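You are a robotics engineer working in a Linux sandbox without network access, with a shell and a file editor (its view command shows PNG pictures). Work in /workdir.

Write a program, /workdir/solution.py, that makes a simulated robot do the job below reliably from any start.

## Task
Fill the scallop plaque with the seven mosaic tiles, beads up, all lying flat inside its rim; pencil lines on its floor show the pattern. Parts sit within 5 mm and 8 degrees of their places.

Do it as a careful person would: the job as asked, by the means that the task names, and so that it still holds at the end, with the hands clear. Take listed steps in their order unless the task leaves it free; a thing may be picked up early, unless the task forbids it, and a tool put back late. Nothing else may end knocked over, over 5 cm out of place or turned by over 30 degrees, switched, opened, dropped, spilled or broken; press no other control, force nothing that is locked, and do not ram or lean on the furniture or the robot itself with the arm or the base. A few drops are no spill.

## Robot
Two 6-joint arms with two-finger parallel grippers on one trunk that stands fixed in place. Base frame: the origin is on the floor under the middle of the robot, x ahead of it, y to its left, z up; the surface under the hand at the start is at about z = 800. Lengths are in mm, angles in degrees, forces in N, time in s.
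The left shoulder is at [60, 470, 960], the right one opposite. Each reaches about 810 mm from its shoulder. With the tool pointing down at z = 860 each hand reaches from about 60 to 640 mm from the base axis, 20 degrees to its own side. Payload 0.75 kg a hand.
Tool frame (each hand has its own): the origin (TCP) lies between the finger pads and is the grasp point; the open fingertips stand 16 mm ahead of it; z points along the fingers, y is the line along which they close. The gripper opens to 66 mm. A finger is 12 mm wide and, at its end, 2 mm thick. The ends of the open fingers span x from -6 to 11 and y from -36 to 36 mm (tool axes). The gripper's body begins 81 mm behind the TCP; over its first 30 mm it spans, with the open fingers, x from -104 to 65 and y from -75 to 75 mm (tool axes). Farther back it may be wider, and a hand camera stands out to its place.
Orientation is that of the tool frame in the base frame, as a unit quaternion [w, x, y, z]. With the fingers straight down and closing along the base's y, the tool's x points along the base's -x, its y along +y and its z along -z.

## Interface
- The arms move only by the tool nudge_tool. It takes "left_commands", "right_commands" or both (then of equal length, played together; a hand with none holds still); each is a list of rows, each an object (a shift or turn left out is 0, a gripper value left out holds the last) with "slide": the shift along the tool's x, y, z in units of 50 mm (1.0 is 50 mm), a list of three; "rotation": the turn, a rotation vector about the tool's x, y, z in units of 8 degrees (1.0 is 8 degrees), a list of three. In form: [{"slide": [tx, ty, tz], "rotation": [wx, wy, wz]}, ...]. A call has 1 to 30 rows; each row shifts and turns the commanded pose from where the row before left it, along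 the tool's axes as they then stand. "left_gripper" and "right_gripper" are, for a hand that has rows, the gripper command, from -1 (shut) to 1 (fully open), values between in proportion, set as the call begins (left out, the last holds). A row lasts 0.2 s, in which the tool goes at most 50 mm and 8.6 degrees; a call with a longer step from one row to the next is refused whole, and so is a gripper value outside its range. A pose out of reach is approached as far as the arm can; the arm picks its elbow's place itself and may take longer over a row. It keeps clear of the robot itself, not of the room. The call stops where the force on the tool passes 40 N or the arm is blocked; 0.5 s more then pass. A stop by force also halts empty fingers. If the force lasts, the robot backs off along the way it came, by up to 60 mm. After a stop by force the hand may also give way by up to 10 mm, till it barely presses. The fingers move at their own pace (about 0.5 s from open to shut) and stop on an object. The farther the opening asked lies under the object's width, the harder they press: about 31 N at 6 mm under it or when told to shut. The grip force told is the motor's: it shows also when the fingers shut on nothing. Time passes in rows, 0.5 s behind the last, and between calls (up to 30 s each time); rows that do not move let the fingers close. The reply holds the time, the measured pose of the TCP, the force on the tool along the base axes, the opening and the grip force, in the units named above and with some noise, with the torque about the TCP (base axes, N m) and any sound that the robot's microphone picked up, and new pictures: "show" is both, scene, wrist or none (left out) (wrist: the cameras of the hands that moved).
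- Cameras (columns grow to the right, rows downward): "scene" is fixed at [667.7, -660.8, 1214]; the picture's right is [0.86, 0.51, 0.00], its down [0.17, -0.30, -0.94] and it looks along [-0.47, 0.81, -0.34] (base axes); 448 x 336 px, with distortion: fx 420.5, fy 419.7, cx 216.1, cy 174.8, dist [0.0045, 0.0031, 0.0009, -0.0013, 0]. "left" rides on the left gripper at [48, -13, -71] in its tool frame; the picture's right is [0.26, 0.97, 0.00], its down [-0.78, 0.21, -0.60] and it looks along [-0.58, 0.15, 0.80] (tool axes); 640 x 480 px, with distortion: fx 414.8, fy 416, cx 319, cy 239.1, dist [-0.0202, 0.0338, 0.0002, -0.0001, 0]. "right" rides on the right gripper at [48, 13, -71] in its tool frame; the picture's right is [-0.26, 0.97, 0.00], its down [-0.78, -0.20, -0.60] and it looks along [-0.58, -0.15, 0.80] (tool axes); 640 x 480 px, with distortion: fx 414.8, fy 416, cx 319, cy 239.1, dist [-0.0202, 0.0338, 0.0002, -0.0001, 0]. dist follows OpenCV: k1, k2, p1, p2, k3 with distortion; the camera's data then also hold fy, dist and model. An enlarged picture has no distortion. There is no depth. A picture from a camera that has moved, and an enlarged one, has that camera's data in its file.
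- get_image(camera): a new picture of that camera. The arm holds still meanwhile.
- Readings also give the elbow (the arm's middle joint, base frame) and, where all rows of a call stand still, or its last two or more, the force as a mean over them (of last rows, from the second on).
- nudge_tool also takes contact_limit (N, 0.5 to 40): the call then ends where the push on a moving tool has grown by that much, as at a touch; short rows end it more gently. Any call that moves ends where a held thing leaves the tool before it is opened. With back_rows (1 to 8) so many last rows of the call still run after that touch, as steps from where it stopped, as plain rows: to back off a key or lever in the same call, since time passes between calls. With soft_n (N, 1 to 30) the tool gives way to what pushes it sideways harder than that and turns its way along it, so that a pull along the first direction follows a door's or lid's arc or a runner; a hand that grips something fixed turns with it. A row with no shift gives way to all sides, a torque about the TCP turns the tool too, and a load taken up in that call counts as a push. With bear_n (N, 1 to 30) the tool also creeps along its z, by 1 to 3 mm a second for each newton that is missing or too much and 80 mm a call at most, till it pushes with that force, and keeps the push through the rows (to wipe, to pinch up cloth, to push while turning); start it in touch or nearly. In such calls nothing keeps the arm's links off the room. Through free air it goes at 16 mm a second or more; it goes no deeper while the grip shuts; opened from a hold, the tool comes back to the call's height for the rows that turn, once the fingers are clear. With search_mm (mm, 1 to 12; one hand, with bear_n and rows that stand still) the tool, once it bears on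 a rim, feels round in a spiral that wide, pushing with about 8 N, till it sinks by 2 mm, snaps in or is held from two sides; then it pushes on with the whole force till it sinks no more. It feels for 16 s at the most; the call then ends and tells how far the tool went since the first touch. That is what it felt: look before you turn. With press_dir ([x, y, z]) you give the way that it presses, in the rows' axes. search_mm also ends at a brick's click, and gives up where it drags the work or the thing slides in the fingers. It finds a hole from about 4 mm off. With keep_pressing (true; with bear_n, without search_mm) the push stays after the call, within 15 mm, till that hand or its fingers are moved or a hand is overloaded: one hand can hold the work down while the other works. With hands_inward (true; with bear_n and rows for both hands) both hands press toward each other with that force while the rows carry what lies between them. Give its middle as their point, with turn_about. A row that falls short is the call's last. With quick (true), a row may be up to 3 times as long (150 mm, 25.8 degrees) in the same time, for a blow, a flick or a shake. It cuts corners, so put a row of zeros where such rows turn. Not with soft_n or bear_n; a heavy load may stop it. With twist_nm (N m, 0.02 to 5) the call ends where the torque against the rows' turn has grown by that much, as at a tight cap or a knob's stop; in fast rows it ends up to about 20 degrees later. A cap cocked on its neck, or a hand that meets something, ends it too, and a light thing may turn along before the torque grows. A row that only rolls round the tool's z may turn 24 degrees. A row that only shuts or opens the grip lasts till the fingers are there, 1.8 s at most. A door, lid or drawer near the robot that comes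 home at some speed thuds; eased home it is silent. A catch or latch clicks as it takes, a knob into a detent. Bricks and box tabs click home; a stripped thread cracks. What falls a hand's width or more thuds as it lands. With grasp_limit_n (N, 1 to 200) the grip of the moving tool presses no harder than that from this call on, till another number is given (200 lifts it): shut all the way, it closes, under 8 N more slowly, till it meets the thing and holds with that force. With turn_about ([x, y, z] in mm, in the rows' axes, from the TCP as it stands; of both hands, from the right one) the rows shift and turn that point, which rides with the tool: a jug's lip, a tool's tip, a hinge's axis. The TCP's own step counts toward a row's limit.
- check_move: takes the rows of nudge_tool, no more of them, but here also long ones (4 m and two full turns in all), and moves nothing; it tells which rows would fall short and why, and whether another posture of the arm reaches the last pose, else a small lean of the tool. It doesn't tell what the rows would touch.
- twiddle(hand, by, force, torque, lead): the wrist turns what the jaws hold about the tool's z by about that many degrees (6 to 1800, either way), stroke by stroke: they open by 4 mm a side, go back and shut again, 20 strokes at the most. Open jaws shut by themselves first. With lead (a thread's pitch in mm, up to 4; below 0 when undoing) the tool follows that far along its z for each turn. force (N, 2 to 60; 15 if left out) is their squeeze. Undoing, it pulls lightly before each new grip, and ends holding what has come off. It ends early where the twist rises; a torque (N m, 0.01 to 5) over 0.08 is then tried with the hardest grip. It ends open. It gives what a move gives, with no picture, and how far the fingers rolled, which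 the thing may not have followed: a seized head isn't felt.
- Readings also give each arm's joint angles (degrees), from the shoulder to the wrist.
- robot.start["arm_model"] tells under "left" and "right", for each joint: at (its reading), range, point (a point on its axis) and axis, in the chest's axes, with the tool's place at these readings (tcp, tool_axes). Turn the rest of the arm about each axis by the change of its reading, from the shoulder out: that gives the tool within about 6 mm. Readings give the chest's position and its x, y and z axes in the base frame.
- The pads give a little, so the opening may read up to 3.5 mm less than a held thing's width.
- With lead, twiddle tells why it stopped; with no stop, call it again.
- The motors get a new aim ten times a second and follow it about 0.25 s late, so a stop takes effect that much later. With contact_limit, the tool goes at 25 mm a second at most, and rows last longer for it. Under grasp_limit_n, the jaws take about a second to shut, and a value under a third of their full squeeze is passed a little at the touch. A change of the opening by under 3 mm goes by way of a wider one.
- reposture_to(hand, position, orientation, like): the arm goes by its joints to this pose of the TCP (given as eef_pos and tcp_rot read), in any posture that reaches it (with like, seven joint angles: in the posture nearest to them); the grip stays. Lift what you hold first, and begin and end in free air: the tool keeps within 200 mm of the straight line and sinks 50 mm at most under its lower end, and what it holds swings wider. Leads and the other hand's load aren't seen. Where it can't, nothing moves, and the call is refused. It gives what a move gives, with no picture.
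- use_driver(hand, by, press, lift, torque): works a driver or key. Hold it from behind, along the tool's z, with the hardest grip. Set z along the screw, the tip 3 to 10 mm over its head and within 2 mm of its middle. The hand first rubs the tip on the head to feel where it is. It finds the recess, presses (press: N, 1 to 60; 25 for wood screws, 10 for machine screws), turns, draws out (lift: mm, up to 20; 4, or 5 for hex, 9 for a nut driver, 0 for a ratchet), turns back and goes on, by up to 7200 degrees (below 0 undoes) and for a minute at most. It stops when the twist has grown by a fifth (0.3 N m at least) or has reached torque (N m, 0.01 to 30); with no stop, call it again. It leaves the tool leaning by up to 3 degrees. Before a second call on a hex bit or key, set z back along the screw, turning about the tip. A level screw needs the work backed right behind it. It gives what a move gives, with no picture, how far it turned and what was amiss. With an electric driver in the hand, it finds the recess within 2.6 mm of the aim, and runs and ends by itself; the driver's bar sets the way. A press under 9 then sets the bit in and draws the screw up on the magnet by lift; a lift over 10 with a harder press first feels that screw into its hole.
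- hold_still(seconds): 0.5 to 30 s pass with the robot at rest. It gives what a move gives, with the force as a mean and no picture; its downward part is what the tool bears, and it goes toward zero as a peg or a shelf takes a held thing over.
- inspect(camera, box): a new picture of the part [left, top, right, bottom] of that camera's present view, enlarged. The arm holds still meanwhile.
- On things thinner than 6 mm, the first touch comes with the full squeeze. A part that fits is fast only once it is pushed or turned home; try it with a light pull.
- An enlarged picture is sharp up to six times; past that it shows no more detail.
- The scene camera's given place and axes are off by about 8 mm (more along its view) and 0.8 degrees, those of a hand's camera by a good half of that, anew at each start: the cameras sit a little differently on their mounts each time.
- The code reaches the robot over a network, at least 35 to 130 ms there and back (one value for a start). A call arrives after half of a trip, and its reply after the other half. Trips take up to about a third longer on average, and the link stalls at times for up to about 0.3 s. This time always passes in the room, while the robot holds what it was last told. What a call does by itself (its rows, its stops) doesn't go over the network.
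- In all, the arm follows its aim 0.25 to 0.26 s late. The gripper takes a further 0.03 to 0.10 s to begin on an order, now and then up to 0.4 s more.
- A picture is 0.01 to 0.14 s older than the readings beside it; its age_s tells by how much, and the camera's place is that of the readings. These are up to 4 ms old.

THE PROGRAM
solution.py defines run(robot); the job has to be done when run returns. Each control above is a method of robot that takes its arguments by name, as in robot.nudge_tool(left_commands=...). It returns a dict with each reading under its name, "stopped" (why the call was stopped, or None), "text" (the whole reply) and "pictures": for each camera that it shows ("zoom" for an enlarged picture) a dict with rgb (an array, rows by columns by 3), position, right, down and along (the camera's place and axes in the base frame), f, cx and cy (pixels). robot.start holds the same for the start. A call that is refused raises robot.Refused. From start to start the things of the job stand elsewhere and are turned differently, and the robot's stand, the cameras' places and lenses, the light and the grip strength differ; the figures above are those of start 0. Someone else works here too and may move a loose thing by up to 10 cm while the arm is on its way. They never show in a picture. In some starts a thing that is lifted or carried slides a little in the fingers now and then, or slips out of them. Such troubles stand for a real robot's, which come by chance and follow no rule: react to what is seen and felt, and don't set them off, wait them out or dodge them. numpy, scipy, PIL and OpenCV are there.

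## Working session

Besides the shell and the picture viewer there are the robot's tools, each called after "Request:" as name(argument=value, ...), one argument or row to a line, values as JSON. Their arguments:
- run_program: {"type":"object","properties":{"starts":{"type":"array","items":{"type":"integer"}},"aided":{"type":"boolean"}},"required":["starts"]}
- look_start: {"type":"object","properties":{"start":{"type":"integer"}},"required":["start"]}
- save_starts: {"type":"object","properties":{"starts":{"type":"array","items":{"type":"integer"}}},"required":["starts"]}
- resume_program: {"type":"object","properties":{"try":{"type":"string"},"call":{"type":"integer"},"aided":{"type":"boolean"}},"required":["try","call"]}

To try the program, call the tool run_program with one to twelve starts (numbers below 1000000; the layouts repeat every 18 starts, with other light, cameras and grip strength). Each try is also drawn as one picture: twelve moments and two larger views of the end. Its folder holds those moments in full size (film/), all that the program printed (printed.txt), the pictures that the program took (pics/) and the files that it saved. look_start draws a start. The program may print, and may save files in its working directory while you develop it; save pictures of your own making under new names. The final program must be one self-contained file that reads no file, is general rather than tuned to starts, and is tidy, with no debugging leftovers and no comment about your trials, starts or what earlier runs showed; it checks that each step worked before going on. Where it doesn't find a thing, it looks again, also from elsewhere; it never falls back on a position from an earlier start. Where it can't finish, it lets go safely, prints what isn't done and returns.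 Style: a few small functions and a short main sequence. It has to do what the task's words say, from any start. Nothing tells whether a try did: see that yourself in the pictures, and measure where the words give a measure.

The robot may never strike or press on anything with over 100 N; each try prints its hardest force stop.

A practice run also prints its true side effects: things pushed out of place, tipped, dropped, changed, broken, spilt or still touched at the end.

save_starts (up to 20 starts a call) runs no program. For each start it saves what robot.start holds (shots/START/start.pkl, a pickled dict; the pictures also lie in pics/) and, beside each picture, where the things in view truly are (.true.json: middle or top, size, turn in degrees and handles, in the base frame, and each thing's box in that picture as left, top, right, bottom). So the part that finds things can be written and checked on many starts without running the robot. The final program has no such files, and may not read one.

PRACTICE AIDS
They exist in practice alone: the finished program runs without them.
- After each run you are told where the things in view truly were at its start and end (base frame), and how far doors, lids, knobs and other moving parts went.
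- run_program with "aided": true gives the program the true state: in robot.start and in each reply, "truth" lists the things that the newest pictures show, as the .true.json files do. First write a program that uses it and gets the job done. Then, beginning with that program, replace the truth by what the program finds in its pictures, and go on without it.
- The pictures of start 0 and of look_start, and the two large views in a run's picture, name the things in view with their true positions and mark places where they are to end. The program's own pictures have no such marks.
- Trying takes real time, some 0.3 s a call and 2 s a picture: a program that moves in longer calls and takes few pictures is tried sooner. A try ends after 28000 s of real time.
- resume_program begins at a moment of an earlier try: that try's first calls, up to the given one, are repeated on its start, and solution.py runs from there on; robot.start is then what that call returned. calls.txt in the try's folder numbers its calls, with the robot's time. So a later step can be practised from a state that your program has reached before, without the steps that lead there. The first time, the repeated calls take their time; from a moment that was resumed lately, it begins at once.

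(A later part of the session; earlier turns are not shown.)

```bash
cd /workdir; for d in runs/01[57]_*; do echo $d $(grep -c "INSERT.*True" $d/trace.txt) fails: $(grep "INSERT.*False" $d/trace.txt | awk '{print $4}') pink $(grep "ENTRY pink" $d/trace.txt | tail -1 | awk '{print $NF}') routes $(grep -c ROUTE $d/trace.txt); done; python3 - <<'E'
import re,glob,numpy as np
for f in sorted(glob.glob('/workdir/runs/01[57]_start*/trace.txt')):
    prev=None
    for l in open(f):
        m=re.search(r'(hold|track) (\w+).*bead \[([^\]]*)\] axis (\S+) yaw (\S+) (\S+)',l)
        if 'ROUTE' in l: prev=None
        if m:
            v=np.r_[np.array(m[3].split(),float),float(m[4]),float(m[5])]
            ref=prev if prev is not None else np.r_[3,10,v[2:]]
            d=v-ref; d[3]=(d[3]+180)%360-180
            if (abs(d)>(2.5,2.8,3,3)).any() or float(m[6])<.5: print(f.split('/')[-2],l.split(']')[0],m[1],m[2],d.round(1),m[6])
            prev=v
E
```

```text
runs/015_start10 7 fails: pink 1.05 routes 13
runs/015_start11 7 fails: teal pink pink 0.84 routes 11
runs/015_start3 7 fails: pink pink 0.62 routes 12
runs/015_start6 7 fails: orange pink 1.29 routes 14
runs/017_start12 7 fails: pink 0.70 routes 11
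runs/017_start13 7 fails: pink pink pink pink 0.71 routes 12
runs/017_start15 7 fails: pink 1.10 routes 9
runs/017_start16 7 fails: pink 0.70 routes 8
runs/017_start17 7 fails: pink 0.75 routes 9
runs/017_start20 7 fails: pink 0.54 routes 8
runs/017_start32 7 fails: pink 1.15 routes 9
runs/017_start37 7 fails: pink 0.64 routes 9
runs/017_start40 7 fails: pink 0.93 routes 10
runs/017_start41 7 fails: pink 0.64 routes 11
runs/017_start44 7 fails: pink 0.90 routes 10
runs/017_start47 7 fails: pink pink 0.79 routes 12
015_start10 [203 266 hold blue [-1.4  3.1  0.   0. ] 0.80
015_start10 [318 410 hold purple [1.1 3.2 0.  0. ] 0.68
015_start11 [28 43 hold yellow [-1.3  3.1 -0.5 -2.7] 0.75
015_start11 [299 381 track purple [-1.3  1.6  0.8 -4.8] 0.65
015_start3 [63 92 hold yellow [2.6 6.4 0.  0. ] 0.67
015_start3 [194 260 hold blue [ 0.9  0.8 -1.   3.7] 0.63
015_start3 [305 406 track purple [ 0.1  0.2  0.3 -5.2] 0.68
015_start6 [228 304 hold blue [-1.9  3.5  0.   0. ] 0.73
015_start6 [389 505 track orange [ 2.   6.6  0.3 10.1] 0.62
015_start6 [393 510 track orange [ 0.   0.  -0.3  0.1] 0.40
015_start6 [395 512 track orange [-4.3  5.9 -4.2  0.9] 0.54
015_start6 [397 514 track orange [-0.3  0.7  3.1 -0.7] 0.47
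015_start6 [399 516 track orange [ 0.7 -0.5  4.6 -0.1] 0.50
015_start6 [401 518 track orange [-0.3  0.2 -3.6  0.2] 0.55
015_start6 [403 520 track orange [ 4.1 -5.9  2.1 -0.2] 0.54
015_start6 [405 522 track orange [-4.1  5.5 -4.   0.3] 0.56
015_start6 [407 524 track orange [ 0.1  0.4  3.3 -0.3] 0.51
015_start6 [413 530 track orange [ 3.4 -4.7 -4.8  1.5] 0.59
015_start6 [476 612 track green [ 0.  -0.4  0.2  0. ] 0.47
015_start6 [478 615 track green [ 0.1 -0.1  0.1 -0.1] 0.44
015_start6 [480 617 track green [ 0.2 -0.1 -0.1  0.6] 0.39
015_start6 [482 619 track green [ 0.  -0.1 -0.1 -0.1] 0.38
015_start6 [484 621 track green [ 0.   0.  -0.2  0.1] 0.40
015_start6 [486 623 track green [-0.1  0.1  0.   0.2] 0.29
015_start6 [488 625 track green [ 0.   0.   0.  -0.1] 0.42
015_start6 [494 631 track green [0.  0.1 0.1 0.1] 0.42
015_start6 [496 633 track green [0.  0.  0.  0.1] 0.42
015_start6 [519 663 track pink [ 1.   6.2 -0.5 -3.6] 0.77
017_start12 [66 92 track yellow [ 0.1 -0.1  0.1  0. ] 0.48
017_start12 [68 94 track yellow [ 0.  -0.1  0.   0.1] 0.48
017_start12 [70 96 track yellow [0. 0. 0. 0.] 0.48
017_start12 [72 98 track yellow [0.  0.  0.1 0. ] 0.46
017_start12 [74 100 track yellow [0.  0.  0.  0.1] 0.47
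017_start12 [76 102 track yellow [ 0.   0.   0.  -0.1] 0.47
017_start12 [78 103 track yellow [ 0.3 -0.4 -0.1  0.2] 0.36
017_start12 [82 107 track yellow [0. 0. 0. 0.] 0.44
017_start12 [84 109 track yellow [ 0.  -0.1  0.   0. ] 0.45
017_start12 [86 111 track yellow [-0.1  0.2  0.  -0.1] 0.41
017_start13 [50 77 track yellow [ 0.9 -1.  -0.6 -1.5] 0.36
017_start13 [52 79 track yellow [ 0.  -0.2 -0.2  0. ] 0.36
017_start13 [54 81 track yellow [ 0.   0.  -0.4 -0.1] 0.40
017_start13 [56 83 track yellow [ 0.1 -0.3 -0.8 -0.1] 0.47
017_start13 [118 177 hold teal [  3.   -3.2 -17.1  -1.6] 0.47
017_start13 [272 380 hold purple [ 0.1  5.9  0.3 -3.2] 0.76
017_start13 [311 436 track purple [ 0.   0.9 -0.1  4.2] 0.75
017_start15 [142 203 track teal [ 0.5  5.4 -0.3 -2.8] 0.76
017_start15 [230 304 hold purple [1.5 4.2 0.  0. ] 0.75
017_start16 [31 51 track yellow [ 0.1  0.  -0.1  0.1] 0.48
017_start16 [33 54 track yellow [ 0.  -0.1  0.1  0. ] 0.44
017_start16 [35 55 track yellow [0. 0. 0. 0.] 0.44
017_start16 [37 57 track yellow [ 0.1 -0.1  0.1  0. ] 0.42
017_start16 [39 59 track yellow [0. 0. 0. 0.] 0.43
017_start16 [41 61 track yellow [0. 0. 0. 0.] 0.43
017_start16 [43 63 track yellow [0.  0.  0.  0.1] 0.43
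017_start16 [45 65 track yellow [0. 0. 0. 0.] 0.42
017_start16 [47 67 track yellow [-0.1  0.   0.   0. ] 0.44
017_start16 [49 69 track yellow [0.  0.1 0.  0. ] 0.44
017_start16 [51 71 track yellow [ 0.1 -0.1 -0.1  0.1] 0.46
017_start16 [53 73 track yellow [-0.1  0.  -0.6  0.3] 0.49
017_start17 [40 61 track yellow [ 0.  -0.1  0.1 -0.1] 0.37
017_start17 [46 66 track yellow [ 0.  -0.2  0.   0.2] 0.34
017_start17 [52 72 track yellow [ 0.  -0.1  0.  -0.1] 0.37
017_start17 [112 157 track teal [ 0.2  0.8  0.  -5. ] 0.83
017_start17 [159 209 track blue [ 0.1  6.5  0.  -2.6] 0.79
017_start17 [321 398 hold green [-0.8  6.   0.   0. ] 0.80
017_start17 [366 449 track pink [ 0.2  0.9 -0.2  4.8] 0.81
017_start37 [265 344 track orange [ 0.5  2.4  0.4 -3.3] 0.75
017_start37 [314 403 track green [ 0.1  0.2 -0.3  5.6] 0.76
017_start37 [351 449 track pink [ 0.   2.4 -0.1 -3.5] 0.75
017_start44 [38 70 track yellow [ 0.1  0.   0.  -0.1] 0.48
017_start44 [40 72 track yellow [ 0.  -0.1 -0.1 -0.2] 0.45
017_start44 [42 74 track yellow [0. 0. 0. 0.] 0.46
017_start44 [44 76 track yellow [ 0.   0.   0.  -0.1] 0.46
017_start44 [46 78 track yellow [0. 0. 0. 0.] 0.44
017_start44 [50 82 track yellow [0. 0. 0. 0.] 0.47
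017_start44 [56 88 track yellow [0. 0. 0. 0.] 0.46
017_start44 [58 90 track yellow [0. 0. 0. 0.] 0.45
017_start44 [62 94 track yellow [0. 0. 0. 0.] 0.46
017_start44 [377 505 track pink [ 0.3  8.7 -0.5  4.1] 0.80
017_start47 [28 50 hold yellow [-1.8  3.1  0.   0. ] 0.76
```

```bash
cd /workdir; ls; ls dev dev/src; wc -l dev/src/*.py; cat dev/build.sh
```

```text
__pycache__
dev
pics
runs
shots
solution.py
start0
dev:
ba.py
ba_plaque.py
ba_tiles.py
ba_tiles2.py
base.py
build.sh
c1.py
c2.py
c3.py
c4.py
c5.py
c6.py
c7.py
c8.py
c9.py
cells.py
col.py
core.py
crop.py
fing.py
geo.py
gl1.py
good_0825.py
h1.py
id1.py
id2.py
js.py
js2.py
m0.png
m1.png
m2.png
m3.png
m4.png
m5.png
mg.py
miss.py
mont.py
old
outl.py
ov.py
plaque_ba.pkl
rh.py
rim_stack.npy
scale.py
src
t1.py
t2.py
t3.py
t4.py
t5.py
tb.py
tb2.py
tiles_ba.pkl
track0.py
tv.py
v.png
v2.png

dev/src:
a_geo.py
b_vis.py
c_arm.py
d_job.py
x_drop.py
x_gl.py
x_id.py
x_w.py
z_dbg.py
  145 dev/src/a_geo.py
  172 dev/src/b_vis.py
  255 dev/src/c_arm.py
  342 dev/src/d_job.py
   21 dev/src/x_drop.py
   44 dev/src/x_gl.py
   46 dev/src/x_id.py
   28 dev/src/x_w.py
   59 dev/src/z_dbg.py
 1112 total
cd /workdir/dev/src; cat a_geo.py b_vis.py c_arm.py d_job.py > ../core.py
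if [ "$1" = final ]; then cp ../core.py /workdir/solution.py; else cat ../core.py $1 z_dbg.py > /workdir/solution.py; fi
```

```bash
cd /workdir; cat dev/src/a_geo.py dev/src/b_vis.py
```

```text
"""Fill the scallop plaque with its seven mosaic tiles.

Each tile is taken by its bead and guided into its cell by the hand's camera: models of the
tiles and of the plaque are fitted to the edges in the pictures. A tile that no arm can bring
to its cell in one go is set down on a free spot of the table and taken up anew.
Lengths are in mm, angles in degrees, and poses are 4 x 4 matrices.
"""
import itertools

import cv2
import numpy as np
from numpy.linalg import inv, norm
from scipy.optimize import minimize
from scipy.spatial.transform import Rotation


class Setback(Exception):
    """A step did not work out; the tile has to be looked for and tried again."""


# ---------------------------------------------------------------- poses

def pose(shift=(0, 0, 0), turn=(0, 0, 0)):
    matrix = np.eye(4)
    matrix[:3, :3] = Rotation.from_rotvec(turn, degrees=True).as_matrix()
    matrix[:3, 3] = shift
    return matrix


def flat(x, y, z, yaw=0):
    return pose((x, y, z), (0, 0, yaw))


def up(height):
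    return flat(0, 0, height)


def yaw_of(place):
    return np.degrees(np.arctan2(place[1, 0], place[0, 0]))


def between(a, b):
    """The shift and the turn that lead from pose a to pose b, in the axes of a."""
    step = inv(a) @ b
    return np.r_[step[:3, 3], Rotation.from_matrix(step[:3, :3]).as_rotvec(degrees=True)]


def apply(matrix, points):
    return points @ matrix[:3, :3].T + matrix[:3, 3]


def at_height(polygon, z):
    return np.c_[polygon, np.full(len(polygon), z)]


def circle(radius, corners):
    angle = np.arange(corners) * 2 * np.pi / corners
    return radius * np.c_[np.cos(angle), np.sin(angle)]


def mirrored(half):
    return np.r_[half, np.array(half)[::-1] * (-1, 1)]


def sides(polygon):
    """Outward normals and offsets of the sides of a counter-clockwise polygon."""
    normals = (np.roll(polygon, -1, 0) - polygon)[:, ::-1] * (1, -1)
    normals /= norm(normals, axis=1, keepdims=True)
    return normals, (normals * polygon).sum(1)


# ---------------------------------------------------------------- the parts

TABLE, FLOOR, RIM = 800., 16., 22.5
THICK, BEAD, BEAD_TOP, BEAD_RADIUS, CAP_RADIUS = 6.5, 15., 22.8, 9., 5.
WELL = mirrored([(24.24, -65.46), (81.05, 2.94), (67.57, 31.88), (44.97, 53.4), (15.77, 65.05)])
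SHELL = mirrored([
    (41.5, -78.7), (44.7, -75.5), (44.7, -58.3), (89.2, -4.7), (91.6, -.4), (92.1, 3.6), (89.2, 12.1), (89.7, 15.8),
    (89.3, 21), (87, 26.6), (84.4, 29.9), (79.1, 34), (76.3, 38.9), (72.7, 42.8), (69.6, 51), (65.7, 55.1),
    (60.9, 57.8), (54.9, 59.4), (49.6, 63.5), (46, 65.1), (41.8, 70.2), (36.3, 73.7), (30.7, 75), (22.7, 74.3),
    (18.9, 75.6), (12.4, 76.3), (7.5, 79.2), (2.5, 80.7)])
HUBS = np.array([(-28.75, -34.99), (21.68, -24.39), (23.42, 5.98), (20.11, 11.01), (-10.78, 20.53), (-23.21, 12.44)])
SPOKES = np.array([(-37.48, -45.33), (38.18, -45.62), (79.6, 5.96), (40.56, 55.46), (-13.53, 64.79), (-68.3, 23.73)])
# name: hue, chroma, place of the bead and outline of the tile in the plaque; in the order of laying
TILES = {
    'yellow': (89, 48, (1.2, -47.1), [(-23.9, -64.7), (23.9, -64.7), (38.6, -47), (21.5, -24.9), (-28.5, -35.4), (-38.4, -47.2)]),
    'teal': (192, 25, (-48.7, -6.1), [(-70.5, 23.8), (-80.2, 3.1), (-39.1, -46.4), (-29.2, -34.8), (-23.8, 12.1)]),
    'blue': (273, 26, (45.3, -13.3), [(39.3, -46.2), (80.2, 3.1), (79.1, 5.5), (23.9, 5.5), (22.2, -24.2)]),
    'purple': (304, 35, (-34.5, 36), [(-14, 64.3), (-15.6, 64.3), (-44.6, 52.8), (-66.9, 31.4), (-70.1, 24.7), (-23.3, 13), (-11.3, 20.8)]),
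    'orange': (52, 44, (48.1, 23.9), [(78.6, 6.5), (66.9, 31.4), (44.6, 52.8), (40.6, 54.3), (20.7, 11.1), (23.7, 6.5)]),
    'green': (140, 36, (10.1, 41.2), [(39.7, 54.7), (15.6, 64.3), (-13, 64.3), (-10.3, 20.9), (19.8, 11.6)]),
    'pink': (24, 25, (-3, -7.3), [(-28.2, -34.4), (21.2, -24), (22.9, 5.8), (19.8, 10.6), (-10.7, 20), (-22.7, 12.1)]),
}
COLOUR = {name: tile[:2] for name, tile in TILES.items()} | {'gold': (88, 42), 'wood': (91, 13)}
CELL = {name: flat(*tile[2], FLOOR) for name, tile in TILES.items()}
OUTLINE = {name: np.subtract(tile[3], tile[2]) for name, tile in TILES.items()}
FINGER = np.array([(-6.6, 33.85, -4.3), (-1.3, 32.75, 15.2), (8.6, 32.75, 15.2), (8.6, 34.35, 15.2), (13, 41.4, -4.3)])


def edge_points(path, closed=True, trim=1.2, facing=(-1, 1)):
    """Points along a path, with its direction; the channel of an edge is higher to its left.

    The edge counts only where the cosine between its right side and the way to the eye is in facing.
    """
    rows = []
    for a, b in zip(path, np.roll(path, -1, 0) if closed else path[1:]):
        length = norm(b - a)
        way = (b - a) / length
        spots = np.arange(trim + (length - 2 * trim) % 1.5 / 2, length - trim, 1.5) if trim else [length / 2]
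        rows += [np.r_[a + way * spot, way, facing] for spot in spots]
    return np.array(rows)


def prism(polygon, bottom, top, grow=0.):
    """A convex solid as rows of planes (normal, offset)."""
    normals, offsets = sides(polygon)
    return np.r_[np.c_[normals, 0 * offsets, offsets + grow], [(0, 0, 1, top + grow), (0, 0, -1, grow - bottom)]]


def plaque_edges():
    strokes = [*zip(HUBS, np.roll(HUBS, -1, 0)), *zip(HUBS, SPOKES)]
    parts = [edge_points(at_height(WELL[::-1], RIM))]
    for stroke in strokes:
        for line in np.array(stroke), np.array(stroke[::-1]):
            parts.append(edge_points(at_height(line - .45 * sides(line)[0][0], FLOOR + .3), False, 3))
    return {'light': np.concatenate(parts), 'wood': edge_points(at_height(SHELL, RIM))}


def tile_edges(name):
    """The glazed sides lose their colour at a grazing view; then the colour ends at the upper edge."""
    slab = [edge_points(at_height(OUTLINE[name], z), facing=facing) for z, facing in ((THICK, (-1, .45)), (0, (.36, 1)))]
    return {name: np.concatenate(slab), 'gold': edge_points(at_height(circle(CAP_RADIUS, 30), BEAD_TOP), trim=0)}


def solids(name, grow):
    if name == 'plaque':
        inner = zip(WELL, np.roll(WELL, -1, 0))
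        return [prism(np.array([a, a * 1.12, b * 1.12, b]), 0, RIM, -.3) for a, b in inner]
    return [prism(OUTLINE[name], 0, THICK, grow), prism(circle(BEAD_RADIUS + 1, 10), THICK, BEAD_TOP - .5)]


EDGES = {name: tile_edges(name) for name in TILES} | {'plaque': plaque_edges()}
EDGES['fingers'] = {'dark': np.r_[edge_points(FINGER[::-1], False, .6), edge_points(FINGER * (1, -1, 1), False, .6)]}


# ---------------------------------------------------------------- seeing

def white_of(picture):
    rgb = picture['rgb'].reshape(-1, 3) / 255
    level = rgb.min(1)
    return np.median(rgb[level >= np.percentile(level, 80)], 0)


def camera_of(picture):
    axes = np.c_[picture['right'], picture['down'], picture['along']]
    return pose(picture['position'], Rotation.from_matrix(axes).as_rotvec(degrees=True))


class View:
    """A picture without distortion and colour cast, with the pose of its camera."""

    def __init__(self, picture, white):
        f, cx, cy, rgb = picture['f'], picture['cx'], picture['cy'], picture['rgb']
        self.lens = np.array([(f, 0, cx), (0, f, cy), (0, 0, 1.)])
        lens = np.array([(f, 0, cx), (0, picture.get('fy', f), cy), (0, 0, 1.)])
        maps = cv2.initUndistortRectifyMap(lens, picture.get('dist'), None, self.lens, rgb.shape[1::-1], cv2.CV_32F)
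        rgb = cv2.remap(np.float32(rgb / 255 * .8 / white), *maps, cv2.INTER_LINEAR, borderMode=cv2.BORDER_REPLICATE)
        self.lab = cv2.cvtColor(cv2.GaussianBlur(rgb, (0, 0), .7), cv2.COLOR_RGB2Lab)
        self.chroma = norm(self.lab[..., 1:], axis=2)
        dark = np.uint8((self.lab[..., 0] < 28) & (self.chroma < 7) | (self.lab[..., 0] < 14))
        self.hidden = cv2.dilate(cv2.morphologyEx(dark, cv2.MORPH_OPEN, np.ones((9, 9))), np.ones((9, 9))) > 0
        self.camera = camera_of(picture)
        self.channels = {'dark': -self.lab[..., 0] / 40}

    def channel(self, name):
        """How much of a colour each pixel has; NaN where the robot hides the view."""
        if name not in self.channels:
            if name == 'light':
                level = self.lab[..., 0] / 30
            elif name == 'tinted':
                level = self.chroma / 16
            else:
                hue, chroma = COLOUR[name]
                turned = (self.lab[..., 1] + 1j * self.lab[..., 2]) * np.exp(-1j * np.radians(hue))
                level = np.clip((turned.real - 1.3 * np.maximum(abs(turned.imag) - 3, 0)) / chroma, 0, 1.3)
                level += (name == 'wood') * self.lab[..., 0] / 30
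            self.channels[name] = np.float32(np.where(self.hidden, np.nan, level))
        return self.channels[name]

    def project(self, points):
        rays = apply(inv(self.camera), points) @ self.lens.T
        return rays[..., :2] / np.maximum(rays[..., 2:], 1)

    def sample(self, image, pixels):
        return cv2.remap(image, np.float32(pixels), None, cv2.INTER_LINEAR, borderValue=np.nan)


def in_sight(points, eye, blockers):
    """Which points can be seen from the eye past the given (name, pose, growth) of things."""
    clear = np.ones(len(points), bool)
    for name, place, grow in blockers:
        start, end = apply(inv(place), points), apply(inv(place), eye)
        for planes in solids(name, grow):
            slope = (end - start) @ planes[:, :3].T + 1e-9
            cut = (planes[:, 3] - start @ planes[:, :3].T) / slope
            clear &= np.where(slope < 0, cut, 0).max(1).clip(0) >= np.where(slope > 0, cut, 1).min(1)
    return clear


def edge_offsets(view, channel, points, ways, reach):
    """For edge points in camera axes: the way to the picture's edge, its gradient and its weight."""
    slant = points[:, :2] / points[:, 2:]
    normal = (ways[:, :2] - slant * ways[:, 2:])[:, ::-1] * (-1, 1)
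    normal /= norm(normal, axis=1, keepdims=True)
    scale = view.lens[0, 0] / points[:, 2:]
    sigma = np.maximum(reach * scale, 1.1)
    steps = np.linspace(-3, 3, 41) * sigma
    pixels = (slant * view.lens[0, 0] + view.lens[:2, 2])[:, None] + steps[..., None] * normal[:, None]
    profile = view.sample(view.channel(channel), pixels)
    drop = np.nan_to_num(-np.diff(profile) - .012 * np.diff(steps)).clip(0)
    steps = (steps[:, 1:] + steps[:, :-1]) / 2
    pull = drop * np.exp(-.5 * (steps / sigma) ** 2)
    mass = pull.sum(1)
    offset = (pull * steps).sum(1) / (mass + 1e-6) / scale[:, 0]
    weight = np.where(np.isnan(profile[:, 20]), np.nan, mass ** 2 / (mass ** 2 + .15 ** 2))
    return offset, np.c_[normal, -(normal * slant).sum(1)], weight


def fit(view, guess, members, slack, reach=4., around=None):
    """Fit a rigid group of things, {name: pose in the group}, to the edges in a view.

    slack tells how far the guess may be off along and about each axis, and around holds other
    things that may be in the way. Gives the pose, the share of the edge points in sight that
    lie on an edge, and their number.
    """
    parts = [(channel, apply(spot, edge[:, :3]), edge[:, 3:6] @ spot[:3, :3].T, edge[:, 6:])
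             for name, spot in members.items() for channel, edge in EDGES[name].items()]
    points, along, facing = (np.concatenate(column) for column in list(zip(*parts))[1:])
    place, firmness = guess, np.diag(.7 ** 2 / np.square(slack))
    for step, sigma in enumerate(np.r_[np.geomspace(reach, .3, 14), [.3] * 4]):
        to_camera = inv(view.camera) @ place
        if step % 6 == 0:
            eye = inv(to_camera)[:3, 3]
            blockers = [(name, spot, -.3) for name, spot in members.items() if name != 'fingers']
            blockers += [(name, inv(place) @ spot, margin) for name, (spot, margin) in (around or {}).items()]
            cosine = np.cross(eye - points, along)[:, 2] / norm(eye - points, axis=1)
            seen = in_sight(points, eye, blockers) & (cosine >= facing[:, 0]) & (cosine <= facing[:, 1])
        found = [edge_offsets(view, channel, apply(to_camera, spots), ways @ to_camera[:3, :3].T, sigma)
                 for channel, spots, ways, _ in parts]
        offset, gradient, weight = map(np.concatenate, zip(*found))
        used = seen & ~np.isnan(weight)
        gradient = gradient @ to_camera[:3, :3]
        rows = np.c_[gradient, np.radians(np.cross(points, gradient))][used]
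        weighted = rows.T * weight[used]
        change = np.linalg.solve(weighted @ rows + firmness, weighted @ offset[used] + firmness @ between(place, guess))
        place = place @ pose(change[:3], change[3:])
    return place, weight[used].sum() / (used.sum() + 10), int(used.sum())


def fit_held(view, tool, name, held, reach, around):
    """Fit a tile whose bead lies between the finger pads; gives its pose in the tool and the share found."""
    x, _, z = apply(held, np.array([0, 0, BEAD]))
    pivot = pose((x, 0, z), (0, np.degrees(np.arctan2(held[0, 2], held[2, 2])), 0))
    seat = flat(0, 0, -BEAD, yaw_of(inv(pivot) @ held))
    place, share, _ = fit(view, tool @ pivot, {name: seat}, np.array((1, .3, 1, .2, 1, 2)) * reach, reach, around)
    return inv(tool) @ place @ seat, share


def guesses(view, name, near, radius):
    """Places near a point where the colours look like the thing lying flat, the best first."""
    if name == 'plaque':
        outline, channel, top, pitch, hole = SHELL, 'tinted', RIM - 4, 4., 0
    else:
        outline, channel, top, pitch, hole = OUTLINE[name], name, THICK, 2., 6
    half, count = 28, int(radius / pitch) + 28
    grid = np.stack(np.meshgrid(*[np.arange(-count, count + 1) * pitch] * 2, [top]), -1)[:, :, 0] + near
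    ground = np.nan_to_num((view.sample(view.channel(channel), view.project(grid)) - .38) * 4).clip(-1, 1)
    peaks = []
    for yaw in range(0, 360, 8):
        corners = apply(flat(0, 0, 0, yaw), at_height(outline, 0))[:, :2] / pitch + half
        inside = cv2.fillPoly(np.zeros((2 * half + 1,) * 2, np.float32), [np.int32(corners * 16)], 1, shift=4)
        stamp = cv2.circle(2 * inside - cv2.dilate(inside, np.ones((9, 9))), (half, half), hole, 0, -1)
        _, score, _, (i, j) = cv2.minMaxLoc(cv2.matchTemplate(ground, stamp / abs(stamp).sum(), cv2.TM_CCORR))
        peaks.append((score, flat(*grid[j + half, i + half] - (0, 0, top), yaw)))
    tops = [now for before, now, after in zip(peaks[-1:] + peaks, peaks, peaks[1:] + peaks)
            if now[0] >= max(before[0], after[0])]
    tops.sort(key=lambda peak: -peak[0])
    return [place for score, place in tops[:5] if score > max(.35, tops[0][0] - .2)]


def likeness(view, name, place):
    """How well the patch of a tile's colour covers its face at a pose; 0 where the hue is another's."""
    face = np.array(list(itertools.product(range(-60, 60, 2), range(-60, 60, 2), [THICK])))
    eye, (normals, offsets) = apply(inv(place), view.camera[:3, 3]), sides(OUTLINE[name])
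    under = face + (face - eye) * THICK / (eye[2] - THICK)
    beyond, beyond_foot = ((points[:, :2] @ normals.T - offsets).max(1) for points in (face, under))
    pixels = view.project(apply(place, face))[None]
    level = view.sample(view.channel(name), pixels)[0]
    seen = ~np.isnan(level) & in_sight(face + (0, 0, .5), eye, [(name, np.eye(4), -.3)])
    inside, outside = seen & (beyond < 0), seen & (0 < beyond) & (beyond < 12) & (beyond_foot > 0)
    _, a, b = view.sample(view.lab, pixels)[0][inside].sum(0)
    if abs((np.degrees(np.arctan2(b, a)) - COLOUR[name][0] + 180) % 360 - 180) > 16 or not inside.any():
        return 0
    return 1 - ((level[inside] < .38).sum() + (level[outside] > .38).sum()) / inside.sum()


def locate(view, name, near, radius, members=None, around=None):
    """The pose of a thing that lies at or near a pose, or None if it does not show clearly."""
    best, best_score = None, 0
    for guess in [near, *guesses(view, name, near[:3, 3], radius)]:
        reach, least = (5., 200) if name == 'plaque' else (3., 70)
        place, share, count = fit(view, guess, members or {name: np.eye(4)}, (20, 20, 12, 3, 3, 15), reach, around)
        if share > .58 and count > least and abs(place[2, 3] - TABLE - 10) < 45:
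            alike = 1 if name == 'plaque' else likeness(view, name, place)
            if alike > .5 and share + alike > best_score:
                best, best_score = place, share + alike
    return best
```

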